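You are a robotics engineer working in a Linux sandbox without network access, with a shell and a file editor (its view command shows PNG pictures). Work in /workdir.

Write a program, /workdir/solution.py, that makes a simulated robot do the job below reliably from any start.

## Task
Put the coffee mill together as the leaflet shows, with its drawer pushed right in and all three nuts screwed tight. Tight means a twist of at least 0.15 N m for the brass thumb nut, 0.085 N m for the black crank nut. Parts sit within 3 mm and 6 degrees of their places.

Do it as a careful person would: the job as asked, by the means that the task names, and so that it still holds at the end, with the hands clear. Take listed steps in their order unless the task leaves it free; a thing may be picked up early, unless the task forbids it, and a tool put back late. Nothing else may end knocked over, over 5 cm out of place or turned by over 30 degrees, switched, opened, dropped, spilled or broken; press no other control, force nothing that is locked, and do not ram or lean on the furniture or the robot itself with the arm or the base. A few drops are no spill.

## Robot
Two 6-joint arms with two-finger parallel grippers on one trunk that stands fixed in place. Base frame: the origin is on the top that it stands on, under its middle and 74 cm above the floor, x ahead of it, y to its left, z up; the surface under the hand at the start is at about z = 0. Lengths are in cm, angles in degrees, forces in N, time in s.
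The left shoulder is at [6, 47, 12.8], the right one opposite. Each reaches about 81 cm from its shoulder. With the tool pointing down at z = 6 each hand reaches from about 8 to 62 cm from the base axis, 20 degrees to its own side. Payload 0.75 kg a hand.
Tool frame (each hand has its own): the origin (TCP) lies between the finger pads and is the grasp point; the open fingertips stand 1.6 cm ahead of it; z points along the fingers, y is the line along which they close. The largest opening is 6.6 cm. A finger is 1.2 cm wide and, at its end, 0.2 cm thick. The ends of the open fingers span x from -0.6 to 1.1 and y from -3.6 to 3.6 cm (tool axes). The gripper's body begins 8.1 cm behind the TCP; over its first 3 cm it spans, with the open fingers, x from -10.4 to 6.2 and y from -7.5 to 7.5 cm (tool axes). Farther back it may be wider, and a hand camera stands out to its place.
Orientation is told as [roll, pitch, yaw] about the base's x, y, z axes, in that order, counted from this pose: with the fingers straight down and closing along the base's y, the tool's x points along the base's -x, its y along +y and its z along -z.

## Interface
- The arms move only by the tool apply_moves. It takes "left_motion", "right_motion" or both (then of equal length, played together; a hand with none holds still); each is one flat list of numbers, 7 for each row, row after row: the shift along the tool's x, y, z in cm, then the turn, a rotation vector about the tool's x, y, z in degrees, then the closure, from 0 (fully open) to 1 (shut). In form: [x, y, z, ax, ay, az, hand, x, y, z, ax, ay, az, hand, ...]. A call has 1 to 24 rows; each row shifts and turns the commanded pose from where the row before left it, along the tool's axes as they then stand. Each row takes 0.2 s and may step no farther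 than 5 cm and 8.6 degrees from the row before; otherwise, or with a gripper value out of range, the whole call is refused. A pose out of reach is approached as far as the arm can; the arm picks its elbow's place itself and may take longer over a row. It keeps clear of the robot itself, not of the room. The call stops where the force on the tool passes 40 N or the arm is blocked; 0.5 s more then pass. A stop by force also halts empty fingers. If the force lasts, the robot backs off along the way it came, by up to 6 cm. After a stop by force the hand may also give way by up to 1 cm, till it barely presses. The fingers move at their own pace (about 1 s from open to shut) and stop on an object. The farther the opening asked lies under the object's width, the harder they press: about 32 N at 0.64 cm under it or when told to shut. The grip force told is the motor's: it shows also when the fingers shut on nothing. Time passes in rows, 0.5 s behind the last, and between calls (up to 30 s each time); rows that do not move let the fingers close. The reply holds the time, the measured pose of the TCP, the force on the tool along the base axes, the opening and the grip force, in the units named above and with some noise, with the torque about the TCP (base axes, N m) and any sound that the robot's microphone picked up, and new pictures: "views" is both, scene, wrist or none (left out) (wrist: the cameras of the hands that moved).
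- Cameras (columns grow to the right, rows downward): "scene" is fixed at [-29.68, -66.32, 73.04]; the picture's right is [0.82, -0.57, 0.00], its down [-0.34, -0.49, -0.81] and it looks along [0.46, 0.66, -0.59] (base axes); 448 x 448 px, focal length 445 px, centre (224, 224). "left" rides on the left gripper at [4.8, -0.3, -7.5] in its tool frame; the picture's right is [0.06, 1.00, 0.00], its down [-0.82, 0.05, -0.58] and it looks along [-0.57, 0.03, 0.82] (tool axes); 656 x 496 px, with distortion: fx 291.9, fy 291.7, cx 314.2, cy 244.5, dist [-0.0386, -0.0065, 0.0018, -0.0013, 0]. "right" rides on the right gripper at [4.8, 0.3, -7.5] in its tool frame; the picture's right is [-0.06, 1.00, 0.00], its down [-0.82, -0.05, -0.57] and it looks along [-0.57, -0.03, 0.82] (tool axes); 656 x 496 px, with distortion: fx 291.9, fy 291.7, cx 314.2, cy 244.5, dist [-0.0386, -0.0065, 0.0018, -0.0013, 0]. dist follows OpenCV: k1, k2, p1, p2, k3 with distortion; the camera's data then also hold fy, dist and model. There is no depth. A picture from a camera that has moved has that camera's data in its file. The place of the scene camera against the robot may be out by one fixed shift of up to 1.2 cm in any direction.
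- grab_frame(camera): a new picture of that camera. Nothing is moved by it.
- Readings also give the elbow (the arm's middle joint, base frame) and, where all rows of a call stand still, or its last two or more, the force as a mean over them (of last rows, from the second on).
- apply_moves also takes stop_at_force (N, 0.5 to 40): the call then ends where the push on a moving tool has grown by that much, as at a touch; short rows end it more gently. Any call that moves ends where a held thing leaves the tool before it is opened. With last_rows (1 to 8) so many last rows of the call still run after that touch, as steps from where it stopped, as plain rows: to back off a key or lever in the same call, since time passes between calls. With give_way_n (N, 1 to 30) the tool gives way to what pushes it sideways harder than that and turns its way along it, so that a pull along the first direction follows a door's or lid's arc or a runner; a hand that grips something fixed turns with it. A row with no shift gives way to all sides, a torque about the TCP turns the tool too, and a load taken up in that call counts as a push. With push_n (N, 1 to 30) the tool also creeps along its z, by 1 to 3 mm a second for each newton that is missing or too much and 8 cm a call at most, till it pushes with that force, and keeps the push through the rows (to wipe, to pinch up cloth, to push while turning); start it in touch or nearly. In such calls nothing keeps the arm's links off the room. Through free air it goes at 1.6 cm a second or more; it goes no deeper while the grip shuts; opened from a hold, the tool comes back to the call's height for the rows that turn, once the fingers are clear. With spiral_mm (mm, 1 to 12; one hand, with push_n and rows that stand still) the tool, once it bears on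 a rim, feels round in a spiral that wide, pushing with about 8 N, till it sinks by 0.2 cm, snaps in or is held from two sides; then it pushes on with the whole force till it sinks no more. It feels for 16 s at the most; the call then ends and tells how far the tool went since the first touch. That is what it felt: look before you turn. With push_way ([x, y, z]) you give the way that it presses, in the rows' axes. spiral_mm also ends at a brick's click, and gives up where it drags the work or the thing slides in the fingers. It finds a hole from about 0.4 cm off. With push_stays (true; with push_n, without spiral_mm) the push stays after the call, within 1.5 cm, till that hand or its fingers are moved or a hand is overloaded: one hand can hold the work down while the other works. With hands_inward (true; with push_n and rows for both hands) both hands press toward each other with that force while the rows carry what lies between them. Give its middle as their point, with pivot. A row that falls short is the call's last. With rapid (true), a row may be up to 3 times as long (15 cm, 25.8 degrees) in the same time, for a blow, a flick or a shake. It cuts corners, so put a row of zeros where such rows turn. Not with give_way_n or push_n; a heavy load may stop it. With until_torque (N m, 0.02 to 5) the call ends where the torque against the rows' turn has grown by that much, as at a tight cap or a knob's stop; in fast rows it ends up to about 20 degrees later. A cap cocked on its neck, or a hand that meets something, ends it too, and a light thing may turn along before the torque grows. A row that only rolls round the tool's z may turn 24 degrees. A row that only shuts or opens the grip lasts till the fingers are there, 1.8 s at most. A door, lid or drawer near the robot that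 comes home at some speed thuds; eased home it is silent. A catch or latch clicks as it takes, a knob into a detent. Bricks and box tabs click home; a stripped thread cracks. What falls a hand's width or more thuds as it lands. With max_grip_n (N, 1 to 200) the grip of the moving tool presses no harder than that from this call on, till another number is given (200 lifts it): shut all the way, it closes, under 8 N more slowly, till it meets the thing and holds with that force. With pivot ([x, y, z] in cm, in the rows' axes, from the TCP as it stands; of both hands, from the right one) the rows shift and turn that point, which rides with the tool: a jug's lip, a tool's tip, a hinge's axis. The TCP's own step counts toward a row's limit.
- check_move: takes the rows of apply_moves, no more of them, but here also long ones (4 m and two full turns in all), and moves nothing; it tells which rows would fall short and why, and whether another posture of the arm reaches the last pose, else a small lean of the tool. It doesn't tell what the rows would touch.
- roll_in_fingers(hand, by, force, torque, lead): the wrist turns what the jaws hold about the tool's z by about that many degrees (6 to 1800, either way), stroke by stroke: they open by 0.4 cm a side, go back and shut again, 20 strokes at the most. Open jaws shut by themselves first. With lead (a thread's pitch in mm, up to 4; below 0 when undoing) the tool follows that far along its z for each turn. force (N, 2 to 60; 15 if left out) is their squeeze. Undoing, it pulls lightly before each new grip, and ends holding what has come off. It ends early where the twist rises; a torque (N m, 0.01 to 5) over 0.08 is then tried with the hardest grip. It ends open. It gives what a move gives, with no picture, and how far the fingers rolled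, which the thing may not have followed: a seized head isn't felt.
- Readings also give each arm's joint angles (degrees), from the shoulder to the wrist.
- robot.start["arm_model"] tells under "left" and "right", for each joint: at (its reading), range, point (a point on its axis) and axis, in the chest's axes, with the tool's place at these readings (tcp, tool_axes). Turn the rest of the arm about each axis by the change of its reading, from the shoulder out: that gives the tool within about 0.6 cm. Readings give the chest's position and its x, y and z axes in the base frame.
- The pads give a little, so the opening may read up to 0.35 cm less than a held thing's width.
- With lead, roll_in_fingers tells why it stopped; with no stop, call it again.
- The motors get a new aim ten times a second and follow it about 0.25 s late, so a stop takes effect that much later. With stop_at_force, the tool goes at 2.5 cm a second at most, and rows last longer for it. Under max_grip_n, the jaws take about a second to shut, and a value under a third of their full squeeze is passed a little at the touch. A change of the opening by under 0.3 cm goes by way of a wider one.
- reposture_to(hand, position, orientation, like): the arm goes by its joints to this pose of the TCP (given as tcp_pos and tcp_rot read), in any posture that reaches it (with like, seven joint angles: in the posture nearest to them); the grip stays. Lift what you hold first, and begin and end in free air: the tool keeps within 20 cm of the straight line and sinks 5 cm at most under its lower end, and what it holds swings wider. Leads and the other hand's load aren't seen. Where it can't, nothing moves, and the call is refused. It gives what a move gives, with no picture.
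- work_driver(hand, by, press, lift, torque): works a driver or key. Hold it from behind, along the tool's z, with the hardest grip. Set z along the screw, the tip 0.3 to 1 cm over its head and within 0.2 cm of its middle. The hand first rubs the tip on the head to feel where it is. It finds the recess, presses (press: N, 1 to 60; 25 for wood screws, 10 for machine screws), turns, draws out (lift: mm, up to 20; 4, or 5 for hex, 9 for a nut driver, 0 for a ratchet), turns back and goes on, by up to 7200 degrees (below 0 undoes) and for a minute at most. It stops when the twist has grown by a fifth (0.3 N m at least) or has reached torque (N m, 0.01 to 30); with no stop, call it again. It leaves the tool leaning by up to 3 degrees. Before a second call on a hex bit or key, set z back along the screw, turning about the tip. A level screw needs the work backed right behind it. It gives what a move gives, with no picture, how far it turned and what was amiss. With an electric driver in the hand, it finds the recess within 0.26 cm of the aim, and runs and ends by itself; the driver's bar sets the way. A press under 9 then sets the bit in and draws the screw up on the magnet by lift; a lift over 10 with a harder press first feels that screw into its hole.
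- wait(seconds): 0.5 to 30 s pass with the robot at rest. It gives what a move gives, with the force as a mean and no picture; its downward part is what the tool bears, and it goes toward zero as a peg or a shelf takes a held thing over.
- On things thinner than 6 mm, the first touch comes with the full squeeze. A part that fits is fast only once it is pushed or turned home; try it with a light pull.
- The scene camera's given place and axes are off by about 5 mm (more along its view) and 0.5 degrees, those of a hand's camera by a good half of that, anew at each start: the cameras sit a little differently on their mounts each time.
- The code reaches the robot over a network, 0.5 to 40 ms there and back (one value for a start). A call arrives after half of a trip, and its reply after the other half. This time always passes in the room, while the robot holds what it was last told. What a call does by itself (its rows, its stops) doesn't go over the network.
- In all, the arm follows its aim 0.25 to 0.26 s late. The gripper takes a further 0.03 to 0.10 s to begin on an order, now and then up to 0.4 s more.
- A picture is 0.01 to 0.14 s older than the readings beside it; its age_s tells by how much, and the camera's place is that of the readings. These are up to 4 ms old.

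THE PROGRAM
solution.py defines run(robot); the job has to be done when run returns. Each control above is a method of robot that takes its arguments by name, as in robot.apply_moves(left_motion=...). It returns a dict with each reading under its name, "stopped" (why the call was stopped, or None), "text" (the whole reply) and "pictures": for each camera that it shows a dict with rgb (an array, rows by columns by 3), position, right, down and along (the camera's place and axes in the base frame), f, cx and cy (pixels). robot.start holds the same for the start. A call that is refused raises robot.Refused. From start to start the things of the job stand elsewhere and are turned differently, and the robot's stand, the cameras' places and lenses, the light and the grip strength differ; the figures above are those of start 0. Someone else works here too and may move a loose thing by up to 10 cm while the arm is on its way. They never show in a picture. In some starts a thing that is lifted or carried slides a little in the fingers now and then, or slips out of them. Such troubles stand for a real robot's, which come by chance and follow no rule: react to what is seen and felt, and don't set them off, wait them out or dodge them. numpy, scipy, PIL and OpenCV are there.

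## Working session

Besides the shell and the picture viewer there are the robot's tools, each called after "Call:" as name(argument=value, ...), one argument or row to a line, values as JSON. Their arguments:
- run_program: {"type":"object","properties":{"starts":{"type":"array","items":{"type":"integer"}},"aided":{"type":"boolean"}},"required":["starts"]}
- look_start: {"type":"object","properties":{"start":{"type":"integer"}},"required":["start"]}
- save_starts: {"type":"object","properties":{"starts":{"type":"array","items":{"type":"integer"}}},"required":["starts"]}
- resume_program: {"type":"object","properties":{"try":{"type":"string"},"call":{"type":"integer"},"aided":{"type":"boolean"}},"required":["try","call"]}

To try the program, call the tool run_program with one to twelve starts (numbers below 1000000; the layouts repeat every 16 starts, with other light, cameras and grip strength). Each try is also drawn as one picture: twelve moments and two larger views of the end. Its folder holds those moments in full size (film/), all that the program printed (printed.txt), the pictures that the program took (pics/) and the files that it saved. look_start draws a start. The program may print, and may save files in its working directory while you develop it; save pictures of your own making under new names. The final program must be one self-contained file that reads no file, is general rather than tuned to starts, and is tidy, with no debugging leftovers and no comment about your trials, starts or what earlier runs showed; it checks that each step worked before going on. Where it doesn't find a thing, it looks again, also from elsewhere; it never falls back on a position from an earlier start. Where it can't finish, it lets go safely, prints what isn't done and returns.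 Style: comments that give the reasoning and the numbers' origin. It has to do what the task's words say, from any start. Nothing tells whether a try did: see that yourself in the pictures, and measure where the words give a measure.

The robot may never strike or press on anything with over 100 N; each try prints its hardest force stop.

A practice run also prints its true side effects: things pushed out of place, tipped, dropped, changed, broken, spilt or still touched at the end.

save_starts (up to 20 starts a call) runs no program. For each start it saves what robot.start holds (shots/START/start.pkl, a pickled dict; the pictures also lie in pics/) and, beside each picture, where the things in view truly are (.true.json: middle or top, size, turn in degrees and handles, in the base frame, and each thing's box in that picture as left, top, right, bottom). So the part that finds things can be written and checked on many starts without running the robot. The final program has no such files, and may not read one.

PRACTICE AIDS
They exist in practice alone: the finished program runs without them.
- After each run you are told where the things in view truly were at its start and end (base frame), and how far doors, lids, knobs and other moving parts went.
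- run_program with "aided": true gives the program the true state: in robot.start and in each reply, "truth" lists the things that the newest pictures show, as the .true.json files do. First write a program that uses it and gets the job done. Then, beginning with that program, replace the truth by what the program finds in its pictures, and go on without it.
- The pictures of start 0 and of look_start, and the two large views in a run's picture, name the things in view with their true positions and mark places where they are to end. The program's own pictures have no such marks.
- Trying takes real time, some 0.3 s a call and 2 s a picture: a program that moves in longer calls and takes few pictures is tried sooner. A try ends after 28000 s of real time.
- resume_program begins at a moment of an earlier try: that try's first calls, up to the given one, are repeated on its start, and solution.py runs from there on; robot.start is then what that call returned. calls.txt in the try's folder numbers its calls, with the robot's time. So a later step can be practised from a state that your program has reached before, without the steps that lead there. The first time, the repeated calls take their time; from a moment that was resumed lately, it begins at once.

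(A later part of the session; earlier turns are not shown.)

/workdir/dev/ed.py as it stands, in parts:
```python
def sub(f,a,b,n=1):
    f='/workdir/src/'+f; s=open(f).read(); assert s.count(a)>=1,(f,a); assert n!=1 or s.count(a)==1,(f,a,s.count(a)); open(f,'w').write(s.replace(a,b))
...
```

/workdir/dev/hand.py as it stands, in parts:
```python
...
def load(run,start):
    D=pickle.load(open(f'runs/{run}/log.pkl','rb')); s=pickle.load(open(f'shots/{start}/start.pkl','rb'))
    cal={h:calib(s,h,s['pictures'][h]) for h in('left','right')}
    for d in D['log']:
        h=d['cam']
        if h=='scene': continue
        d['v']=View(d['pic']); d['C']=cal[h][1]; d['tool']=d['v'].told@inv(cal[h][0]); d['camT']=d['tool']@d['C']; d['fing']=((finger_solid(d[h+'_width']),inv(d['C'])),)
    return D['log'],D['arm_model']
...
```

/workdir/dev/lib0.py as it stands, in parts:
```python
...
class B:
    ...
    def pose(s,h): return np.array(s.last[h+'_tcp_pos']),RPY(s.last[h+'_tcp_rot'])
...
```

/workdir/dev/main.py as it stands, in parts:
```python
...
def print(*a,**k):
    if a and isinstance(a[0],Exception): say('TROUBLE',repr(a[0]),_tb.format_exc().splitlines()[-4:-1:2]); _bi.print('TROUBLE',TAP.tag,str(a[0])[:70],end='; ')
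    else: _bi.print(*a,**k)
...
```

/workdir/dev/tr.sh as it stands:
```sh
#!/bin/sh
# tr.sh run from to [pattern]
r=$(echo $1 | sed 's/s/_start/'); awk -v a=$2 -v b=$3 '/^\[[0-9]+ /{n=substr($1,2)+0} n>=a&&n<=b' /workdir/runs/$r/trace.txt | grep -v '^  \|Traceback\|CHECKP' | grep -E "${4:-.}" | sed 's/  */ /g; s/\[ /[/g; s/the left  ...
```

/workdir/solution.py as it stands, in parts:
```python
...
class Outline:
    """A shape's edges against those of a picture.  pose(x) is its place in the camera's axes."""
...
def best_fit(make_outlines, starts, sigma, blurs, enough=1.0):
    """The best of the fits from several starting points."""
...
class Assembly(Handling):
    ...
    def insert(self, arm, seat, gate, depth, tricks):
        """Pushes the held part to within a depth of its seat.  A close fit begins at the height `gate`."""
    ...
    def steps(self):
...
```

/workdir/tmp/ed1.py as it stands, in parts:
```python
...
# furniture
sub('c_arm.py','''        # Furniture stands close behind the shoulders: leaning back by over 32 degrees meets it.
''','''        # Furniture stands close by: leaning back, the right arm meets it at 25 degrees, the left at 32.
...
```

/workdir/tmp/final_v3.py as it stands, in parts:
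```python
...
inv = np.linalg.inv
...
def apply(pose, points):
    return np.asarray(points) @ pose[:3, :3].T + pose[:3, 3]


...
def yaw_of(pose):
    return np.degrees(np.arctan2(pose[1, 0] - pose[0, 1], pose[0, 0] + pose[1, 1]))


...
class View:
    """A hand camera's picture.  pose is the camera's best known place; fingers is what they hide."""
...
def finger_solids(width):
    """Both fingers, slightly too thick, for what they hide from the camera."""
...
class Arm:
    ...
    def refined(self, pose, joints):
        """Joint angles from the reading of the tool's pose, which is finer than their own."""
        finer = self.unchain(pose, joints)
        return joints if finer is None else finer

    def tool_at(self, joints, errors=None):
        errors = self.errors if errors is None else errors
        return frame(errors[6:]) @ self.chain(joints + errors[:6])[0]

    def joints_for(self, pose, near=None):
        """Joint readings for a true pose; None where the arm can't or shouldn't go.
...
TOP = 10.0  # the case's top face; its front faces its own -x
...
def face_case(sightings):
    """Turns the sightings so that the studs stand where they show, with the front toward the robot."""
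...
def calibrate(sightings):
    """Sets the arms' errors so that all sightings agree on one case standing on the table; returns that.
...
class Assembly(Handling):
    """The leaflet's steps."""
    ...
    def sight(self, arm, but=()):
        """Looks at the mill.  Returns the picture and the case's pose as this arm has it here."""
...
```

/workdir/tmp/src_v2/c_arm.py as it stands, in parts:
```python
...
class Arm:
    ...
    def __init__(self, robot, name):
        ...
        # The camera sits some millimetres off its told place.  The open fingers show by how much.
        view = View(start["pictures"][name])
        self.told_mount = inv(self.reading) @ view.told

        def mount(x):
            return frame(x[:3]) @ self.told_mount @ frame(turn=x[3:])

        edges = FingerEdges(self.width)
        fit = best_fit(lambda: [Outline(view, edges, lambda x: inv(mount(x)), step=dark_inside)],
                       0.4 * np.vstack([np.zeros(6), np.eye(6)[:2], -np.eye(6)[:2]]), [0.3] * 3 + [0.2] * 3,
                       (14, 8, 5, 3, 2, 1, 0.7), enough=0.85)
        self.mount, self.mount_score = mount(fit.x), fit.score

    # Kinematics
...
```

View /workdir/tmp/a228.png

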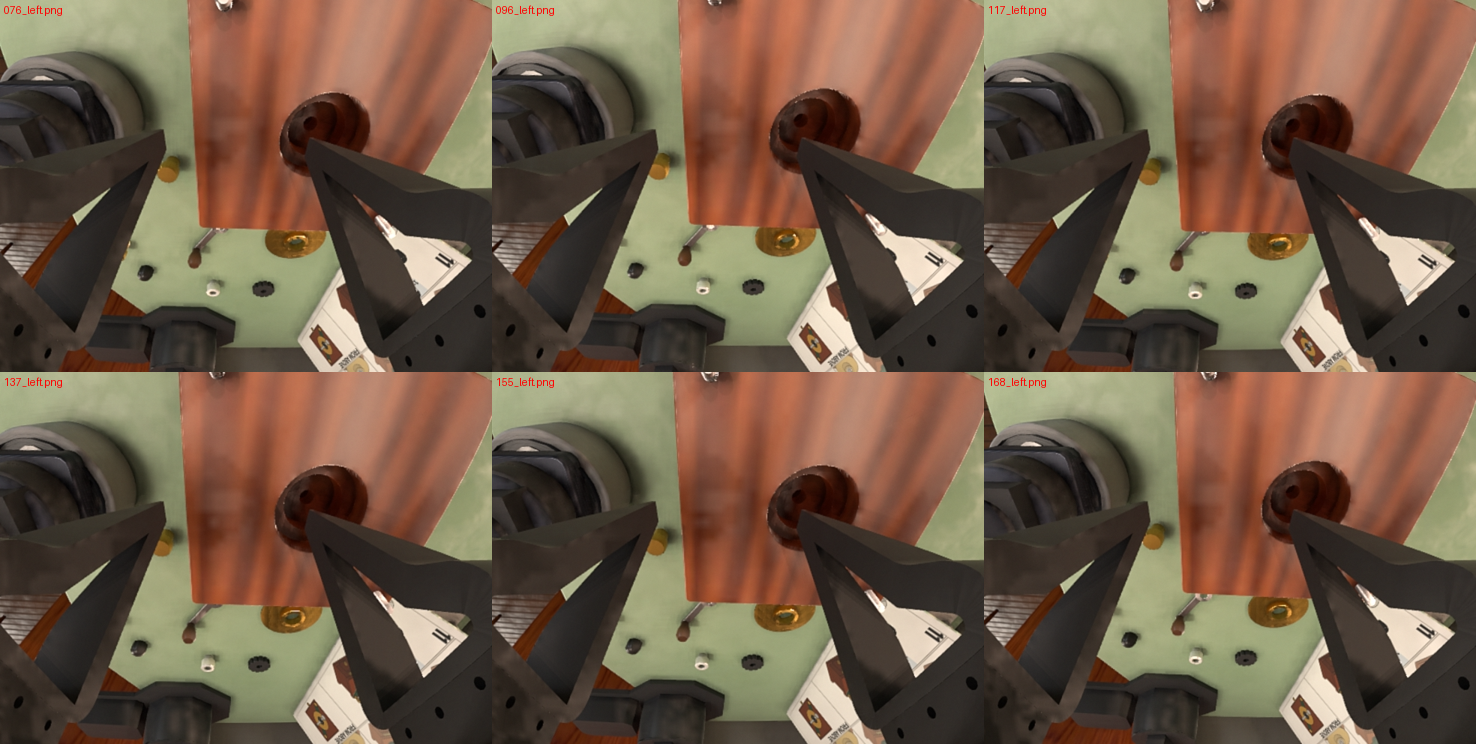

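Call:
save_starts(
  starts=[228,205,229],
)

```text
shots/228: start.pkl, pics/000_scene.true.json, pics/000_right.true.json, pics/000_left.true.json
shots/205: start.pkl, pics/000_scene.true.json, pics/000_right.true.json, pics/000_left.true.json
shots/229: start.pkl, pics/000_scene.true.json, pics/000_right.true.json, pics/000_left.true.json
```

```bash
cd /workdir; cat > dev/t65.py <<'E'
import sys,glob,json,pickle,os,types,runpy
from PIL import Image
globals().update(runpy.run_path('tmp/final_v3.py'))
np.set_printoptions(precision=2,suppress=True,linewidth=200)
run,s=sys.argv[1:3]
start=pickle.load(open(f'shots/{s}/start.pkl','rb'))
c=Assembly(types.SimpleNamespace(start=start))
out=[]
for a in c.arms: out.append((s,a.name,'mount',(a.mount-a.told_mount)[:3,3],round(a.mount_score,2)))
def view(f):
    p=json.load(open(f[:-4]+'.json')); p['rgb']=np.array(Image.open(f).convert('RGB'))
    a=c.left if 'left' in f else c.right
    v=View(p); pose=v.told@inv(a.told_mount); e=a.errors; a.errors=np.zeros(9); j=a.joints_for(pose); a.errors=e
    v.arm,v.joints=a,a.refined(pose,j if j is not None else a.joints)
    v.pose=a.tool_at(v.joints)@a.mount; v.fingers=[(finger_solids(6.6),inv(a.mount))]; return v
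L=sorted(glob.glob(f'runs/{run}_start{s}/pics/???_left.png')); R=sorted(glob.glob(f'runs/{run}_start{s}/pics/???_right.png'))
sig=face_case(list(filter(None,map(discover_case,map(view,L[1:4]+R[1:4])))))
c.case.pose,mis=calibrate(sig)
out.append(('case',c.case.pose[:3,3],yaw_of(c.case.pose),mis,[round(f.score,2) for f in sig],c.left.errors))
for f in L[10:16]:
    v=view(f); c.left.look=lambda:v
    try:
        _,case=c.sight(c.left); t=c.left.tool_at(v.joints)
        out.append((f[-12:],'read z',round((v.told@inv(c.left.told_mount))[2,3],2),'tool',t[:3,3],'top',apply(case,(0,0,TOP)),'joints',v.joints))
    except Exception as e: out.append((f,e))
for o in out: print(*o)
E
export OMP_NUM_THREADS=1; for a in "042 228" "040 205" "042 229"; do timeout 70 python dev/t65.py $a > "tmp/o_${a#* }.txt" 2>&1 & done; wait; cat tmp/o_228.txt tmp/o_205.txt tmp/o_229.txt
```

```text
228 left mount [ 0.02 -0.05  0.49] 0.26
228 right mount [ 0.2  -0.1  -0.14] 0.91
case [18.18  2.33  0.  ] 0.5726054003223886 [0.91 1.52 1.68 0.28 0.3  0.64] [np.float64(0.89), np.float64(0.92), np.float64(0.84), np.float64(0.82), np.float64(0.88), np.float64(0.88)] [-1.19 -1.01 -0.05  2.51  1.95 -1.02  0.01 -0.01  0.02]
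076_left.png read z 13.33 tool [13.45  1.95 14.16] top [18.33  2.26 10.03] joints [82.1  21.82 78.11 -3.19 79.84 -7.67]
096_left.png read z 13.36 tool [13.59  1.77 14.19] top [18.35  2.26  9.99] joints [81.95 22.03 77.72 -3.18 79.76 -7.36]
117_left.png read z 13.07 tool [13.54  1.97 13.89] top [18.34  2.24 10.01] joints [82.23 21.98 78.39 -3.78 79.55 -7.33]
137_left.png read z 12.9 tool [13.77  1.82 13.72] top [18.34  2.23 10.03] joints [81.98 22.48 77.95 -3.78 79.58 -7.  ]
155_left.png read z 13.11 tool [13.73  1.9  13.93] top [18.36  2.23 10.02] joints [81.83 22.12 78.09 -3.37 79.62 -7.49]
168_left.png read z 13.77 tool [13.57  1.8  14.61] top [18.34  2.23 10.04] joints [81.65 21.91 77.08 -2.44 80.64 -7.66]
205 left mount [ 0.22  0.06 -0.39] 0.93
205 right mount [-0.02 -0.14 -0.17] 0.91
case [18.67  2.25  0.  ] 0.26742352816968007 [0.35 0.59 0.78 0.63 0.83 0.93] [np.float64(0.92), np.float64(0.89), np.float64(0.89), np.float64(0.82), np.float64(0.86), np.float64(0.86)] [ 0.19 -0.1  -0.23 -1.64  0.73 -0.88 -0.   -0.01  0.02]
077_left.png read z 14.01 tool [13.84  1.95 14.23] top [18.72  2.27 10.  ] joints [80.14 20.84 78.27  1.13 80.91 -8.6 ]
088_left.png read z 10.21 tool [14.85  1.8  10.42] top [19.62  2.03 10.08] joints [ 78.64  23.45  81.58   1.82  75.56 -10.4 ]
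091_left.png read z 10.24 tool [16.21  1.7  10.44] top [21.01  1.88 10.14] joints [ 76.9   24.01  80.64   2.11  75.69 -13.07]
093_left.png read z 10.31 tool [16.31  1.64 10.51] top [21.08  1.82 10.15] joints [ 76.58  23.93  80.64   2.61  75.47 -13.18]
095_left.png read z 10.32 tool [16.33  1.64 10.52] top [21.11  1.81 10.14] joints [ 76.44  23.77  80.87   2.87  75.18 -13.38]
097_left.png read z 10.26 tool [17.81  2.13 10.46] top [22.59  2.38 10.14] joints [ 74.65  23.58  81.3    2.58  74.95 -14.18]
229 left mount [-0.43  0.02  0.28] 0.73
229 right mount [-0.16  0.22  0.55] 0.94
case [18.35  2.27  0.  ] 1.0389507854643871 [0.56 0.97 0.92 0.77 0.69 1.58] [np.float64(0.92), np.float64(0.86), np.float64(0.9), np.float64(0.81), np.float64(0.88), np.float64(0.83)] [-0.62 -0.1   0.4  -0.69  2.14 -4.07  0.   -0.01 -0.02]
082_left.png read z 14.07 tool [13.66  1.68 13.92] top [18.38  2.27 10.03] joints [81.29 21.72 76.74  0.13 79.95 -4.35]
runs/042_start229/pics/094_left.png the mill is not where it was
runs/042_start229/pics/096_left.png the mill is not where it was
runs/042_start229/pics/098_left.png the mill is not where it was
runs/042_start229/pics/101_left.png the mill is not where it was
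runs/042_start229/pics/103_left.png the mill is not where it was
```

```bash
cd /workdir; grep -n -A14 '^def best_fit' solution.py; cat > tmp/e4.py <<'E'
import sys; sys.path.insert(0,'dev')
from ed import *
sub('c_arm.py','''        fit = best_fit(lambda: [Outline(view, edges, lambda x: inv(mount(x)), step=dark_inside)],
                       0.4 * np.vstack([np.zeros(6), np.eye(6)[:2], -np.eye(6)[:2]]), [0.3] * 3 + [0.2] * 3,
                       (14, 8, 5, 3, 2, 1, 0.7), enough=0.85)
        self.mount, self.mount_score = mount(fit.x), fit.score
''','''        across = (0, 0.4, -0.4, 0.8, -0.8)  # a fit finds the edges only from near by, so it starts from a grid of places
        starts = sorted((np.r_[shift, 0, 0, 0] for shift in itertools.product(across, across, (0, 0.6, -0.6))), key=norm)
        fit = best_fit(lambda: [Outline(view, edges, lambda x: inv(mount(x)), step=dark_inside)],
                       starts, [0.3] * 3 + [0.2] * 3, (14, 8, 5, 3, 2, 1, 0.7), enough=0.85)
        self.mount, self.mount_score = mount(fit.x), fit.score
''')
sub('c_arm.py','np.r_[shift, 0, 0, 0] for shift in itertools','np.r_[shift, np.zeros(3)] for shift in itertools')
E
python tmp/e4.py; sh dev/final.sh; cp solution.py tmp/final_v4.py; cp tmp/final_v3.py solution.py; grep -c mount_score solution.py
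cat > dev/t66.py <<'E'
import sys,pickle,types,runpy,time,numpy as np
np.set_printoptions(precision=2,suppress=True)
A=[runpy.run_path(f'tmp/final_v{k}.py')['Arm'] for k in (3,4)]
for s in sys.argv[1:]:
    r=types.SimpleNamespace(start=pickle.load(open(f'shots/{s}/start.pkl','rb')))
    for n in('left','right'):
        a=A[0](r,n); t=time.process_time(); b=A[1](r,n)
        print(s,n,'%.2f %.2f'%(a.mount_score,b.mount_score),(b.mount-b.told_mount)[:3,3],'diff %.2f'%np.abs(a.mount-b.mount).max(),'%.1fs'%(time.process_time()-t),flush=True)
E
export OMP_NUM_THREADS=1; timeout 30 python dev/t66.py 228 229 205 > tmp/o1.txt 2>&1 & timeout 25 python dev/t66.py $(ls shots | sort -n | head -20) > tmp/o2.txt 2>&1; wait; cat tmp/o1.txt tmp/o2.txt
```

```text
362:def best_fit(make_outlines, starts, sigma, blurs, enough=1.0):
363-    """The best of the fits from several starting points."""
364-    best = None
365-    for start in starts:
366-        fit = Fit(make_outlines(), start, sigma, blurs)
367-        if best is None or fit.score > best.score:
368-            best = fit
369-        if best.score >= enough:
370-            break
371-    return best
372-
373-
374-# ------------------------------------------------------------------------------------------ the arms
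375-
376-OPEN = 6.6  # the largest opening
final built 2102 lines; longest 127
1
228 left 0.26 0.56 [-0.1  -0.04 -0.29] diff 0.78 1.0s
228 right 0.91 0.91 [ 0.2  -0.1  -0.14] diff 0.00 0.0s
229 left 0.73 0.73 [-0.43  0.02  0.28] diff 0.00 1.0s
229 right 0.94 0.94 [-0.16  0.22  0.55] diff 0.00 0.0s
205 left 0.93 0.93 [ 0.22  0.06 -0.39] diff 0.00 0.0s
205 right 0.91 0.91 [-0.02 -0.14 -0.17] diff 0.00 0.0s
0 left 0.95 0.95 [0.29 0.12 0.02] diff 0.00 0.0s
0 right 0.89 0.89 [0.01 0.03 0.06] diff 0.00 0.0s
1 left 0.96 0.96 [-0.04 -0.12  0.21] diff 0.00 0.0s
1 right 0.94 0.94 [-0.08 -0.02  0.11] diff 0.00 0.0s
2 left 0.78 0.78 [-0.16  0.06  0.29] diff 0.00 1.5s
2 right 0.96 0.96 [-0.29 -0.27  0.21] diff 0.00 0.0s
3 left 0.87 0.87 [ 0.35 -0.01 -0.12] diff 0.00 0.0s
3 right 0.93 0.93 [-0.17  0.11 -0.17] diff 0.00 0.0s
4 left 0.84 0.84 [0.08 0.18 0.15] diff 0.00 1.5s
4 right 0.92 0.92 [-0.03 -0.29 -0.02] diff 0.00 0.0s
5 left 0.86 0.86 [0.12 0.04 0.  ] diff 0.00 0.0s
5 right 0.92 0.92 [ 0.15  0.34 -0.34] diff 0.00 0.0s
6 left 0.84 0.84 [ 0.19 -0.2  -0.37] diff 0.00 1.0s
6 right 0.93 0.93 [-0.06 -0.1   0.03] diff 0.00 0.0s
7 left 0.77 0.77 [ 0.26  0.17 -0.05] diff 0.00 1.0s
7 right 0.94 0.94 [-0.41  0.28  0.3 ] diff 0.00 0.0s
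8 left 0.88 0.88 [-0.   -0.34 -0.33] diff 0.00 0.0s
8 right 0.96 0.96 [ 0.24 -0.04 -0.07] diff 0.00 0.0s
9 left 0.89 0.89 [-0.17 -0.11  0.31] diff 0.00 0.0s
9 right 0.95 0.95 [-0.23 -0.1   0.17] diff 0.00 0.0s
10 left 0.96 0.96 [ 0.02  0.24 -0.34] diff 0.00 0.0s
10 right 0.96 0.96 [-0.02  0.01 -0.16] diff 0.00 0.0s
11 left 0.92 0.92 [-0.01  0.1  -0.24] diff 0.00 0.0s
11 right 0.93 0.93 [ 0.1  -0.42 -0.46] diff 0.00 0.0s
12 left 0.93 0.93 [-0.38 -0.09 -0.05] diff 0.00 0.0s
12 right 0.94 0.94 [-0.18 -0.21  0.74] diff 0.00 0.0s
13 left 0.81 0.81 [ 0.11  0.16 -0.32] diff 0.00 1.0s
13 right 0.94 0.94 [0.11 0.29 0.38] diff 0.00 0.0s
14 left 0.94 0.94 [ 0.31  0.39 -0.19] diff 0.00 0.0s
14 right 0.94 0.94 [ 0.18 -0.12 -0.01] diff 0.00 0.0s
15 left 0.88 0.88 [-0.44  0.57  0.54] diff 0.00 0.0s
15 right 0.90 0.90 [ 0.42 -0.22 -0.48] diff 0.00 0.0s
205 left 0.93 0.93 [ 0.22  0.06 -0.39] diff 0.00 0.0s
205 right 0.91 0.91 [-0.02 -0.14 -0.17] diff 0.00 0.0s
228 left 0.26 0.56 [-0.1  -0.04 -0.29] diff 0.78 1.0s
228 right 0.91 0.91 [ 0.2  -0.1  -0.14] diff 0.00 0.0s
229 left 0.73 0.73 [-0.43  0.02  0.28] diff 0.00 1.0s
229 right 0.94 0.94 [-0.16  0.22  0.55] diff 0.00 0.0s
```

```bash
cd /workdir; cat > dev/t67.py <<'E'
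import pickle,types,runpy,json,numpy as np
from PIL import Image
np.set_printoptions(precision=2,suppress=True)
A=runpy.run_path('tmp/final_v4.py')['Arm']
st=pickle.load(open('shots/228/start.pkl','rb'))
for n in ('000','006','009','016','030','076'):
    st['pictures']['left']['rgb']=np.array(Image.open(f'runs/042_start228/pics/{n}_left.png').convert('RGB'))
    b=A(types.SimpleNamespace(start=st),'left'); print(n,'%.2f'%b.mount_score,(b.mount-b.told_mount)[:3,3])
E
timeout 30 python dev/t67.py
```

```text
000 0.56 [-0.1  -0.04 -0.29]
006 0.88 [-0.1  -0.01 -0.3 ]
009 0.91 [-0.1  -0.02 -0.29]
016 0.68 [-0.1  -0.01 -0.29]
030 0.89 [-0.1  -0.01 -0.3 ]
076 0.64 [-0.1  -0.02 -0.3 ]
```

```bash
cd /workdir; python - <<'E'
import sys; sys.path.insert(0,'dev')
from ed import *
sub('c_arm.py','self.mount, self.mount_score = mount(fit.x), fit.score','self.mount = mount(fit.x)')
E
grep -c mount_score dev/harness.py dev/main.py; sh dev/final.sh; cp solution.py tmp/final_v4.py; sh dev/mk.sh '{"cap":112,"until":"parts within reach"}'
```

```text
dev/harness.py:0
dev/main.py:0
final built 2102 lines; longest 127
built
```

Call:
run_program(
  starts=[228],
  aided=true,
)

```text
start 228: the program ran to its end; ended at 113 s after 100 calls; force stops 0; side effects: none; picture: runs/044_start228/film.png
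truly, at the start (base frame, cm): small grounds drawer middle [6.3, 16.7, 2.4], turned -83.0 degrees; steel burr spindle middle [4.7, 27.3, 6.6], turned -115.0 degrees; grey ring burr middle [14.2, 27.4, 1.1], turned -72.0 degrees; green iron hopper middle [32.3, 24.0, 2.0], turned -91.0 degrees; white bearing bush middle [11.7, -28.3, 1.0], turned -101.0 degrees; brass hopper cover middle [23.2, -17.0, 0.6], turned -92.0 degrees; black notched collar middle [20.3, -29.6, 0.5], turned -109.0 degrees; balanced steel crank middle [12.1, -15.1, 1.6], turned -123.0 degrees; brass thumb nut middle [7.3, -5.5, 1.3], turned -63.0 degrees; brass thumb nut middle [-1.1, -18.9, 1.3], turned -72.0 degrees; black crank nut middle [1.1, -25.0, 1.0], turned -54.0 degrees; leaflet middle [41.3, -30.7, 13.3], turned -91.0 degrees
truly, at the end (base frame, cm): small grounds drawer middle [6.3, 16.7, 2.4], turned -83.0 degrees; steel burr spindle middle [4.7, 27.3, 6.6], turned -115.0 degrees; grey ring burr middle [14.2, 27.4, 1.1], turned -72.0 degrees; green iron hopper middle [32.3, 24.0, 2.0], turned -91.0 degrees; white bearing bush middle [11.7, -28.3, 1.0], turned -101.0 degrees; brass hopper cover middle [23.2, -17.0, 0.6], turned -92.0 degrees; black notched collar middle [20.3, -29.6, 0.5], turned -109.0 degrees; balanced steel crank middle [12.1, -15.1, 1.6], turned -123.0 degrees; brass thumb nut middle [7.3, -5.5, 1.3], turned -63.0 degrees; brass thumb nut middle [-1.1, -18.9, 1.3], turned -72.0 degrees; black crank nut middle [1.1, -25.0, 1.0], turned -54.0 degrees; cherry mill case middle [19.9, 3.1, 5.9], turned -90.0 degrees; beech spindle block middle [4.7, 27.3, 0.9], turned -115.0 degrees; leaflet middle [41.3, -30.7, 13.3], turned -91.0 degrees
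FAILED parts within reach RuntimeError('time cap')
```

```bash
cd /workdir; cp tmp/final_v4.py solution.py; sh dev/tr.sh 043s228 0 200 | tail -14; diff tmp/final_v3.py solution.py; grep -nE 'open\(|pickle|truth|say\(' solution.py
```

```text
476a477,478
>         across = (0, 0.4, -0.4, 0.8, -0.8)  # a fit finds the edges only from near by, so it starts from a grid of places
>         starts = sorted((np.r_[shift, np.zeros(3)] for shift in itertools.product(across, across, (0, 0.6, -0.6))), key=norm)
478,480c480,481
<                        0.4 * np.vstack([np.zeros(6), np.eye(6)[:2], -np.eye(6)[:2]]), [0.3] * 3 + [0.2] * 3,
<                        (14, 8, 5, 3, 2, 1, 0.7), enough=0.85)
<         self.mount, self.mount_score = mount(fit.x), fit.score
---
>                        starts, [0.3] * 3 + [0.2] * 3, (14, 8, 5, 3, 2, 1, 0.7), enough=0.85)
>         self.mount = mount(fit.x)
awk: fatal: cannot open file `/workdir/runs/043_start228/trace.txt' for reading: No such file or directory
```

```bash
cd /workdir; sh dev/tr.sh 044s228 0 200 | tail -10; cmp solution.py tmp/final_v4.py && python -c "
import runpy,pickle,types
g=runpy.run_path('solution.py'); j=g['Assembly'](types.SimpleNamespace(start=pickle.load(open('shots/228/start.pkl','rb')))); print('final loads,',len(j.steps()),'steps')"
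```

```text
[80 93] sight -> (18.38 2.75 0.06 y-1.6 t0.2) 0.84 TRUE [18.4, 2.6] y-93 t0 z0.0
[82 95] sight -> (19.85 3.27 0.07 y1.2 t0.4) 0.82 TRUE [19.9, 3.1] y-90 t0 z0.0
[84 96] sight -> (19.87 3.28 0.07 y1.2 t0.4) 0.84 TRUE [19.9, 3.1] y-90 t0 z0.0
[86 96] sight -> (19.84 3.27 0.06 y1.2 t0.3) 0.81 TRUE [19.9, 3.1] y-90 t0 z0.0
[89 99] sight -> (19.85 3.24 0.03 y1.3 t0.1) 0.86 TRUE [19.9, 3.1] y-90 t0 z0.0
[89 99] move_case (19.40 3.11 0.00 y0.7 t0.0) -> None (19.83 3.22 0.00 y1.3 t0.0) TRUE [19.9, 3.1] y-90 t0 z0.0
[96 110] reach_for -> right (-0.03 0.11 2.73 y105.0 t12.0)
[97 110] spot right thumb nut -> 0.25 (7.45 -5.72 0.10 y1.5 t0.0) 0.82 TRUE [7.3, -5.5] y-63 t0 z0.0
[100 113] glide -> True (1.1, 1.5) [0.11 -0. 1.06 -0.11 -0.05 -0.15] F [-0. 2. 4.]
RuntimeError: time cap
final loads, 17 steps
```

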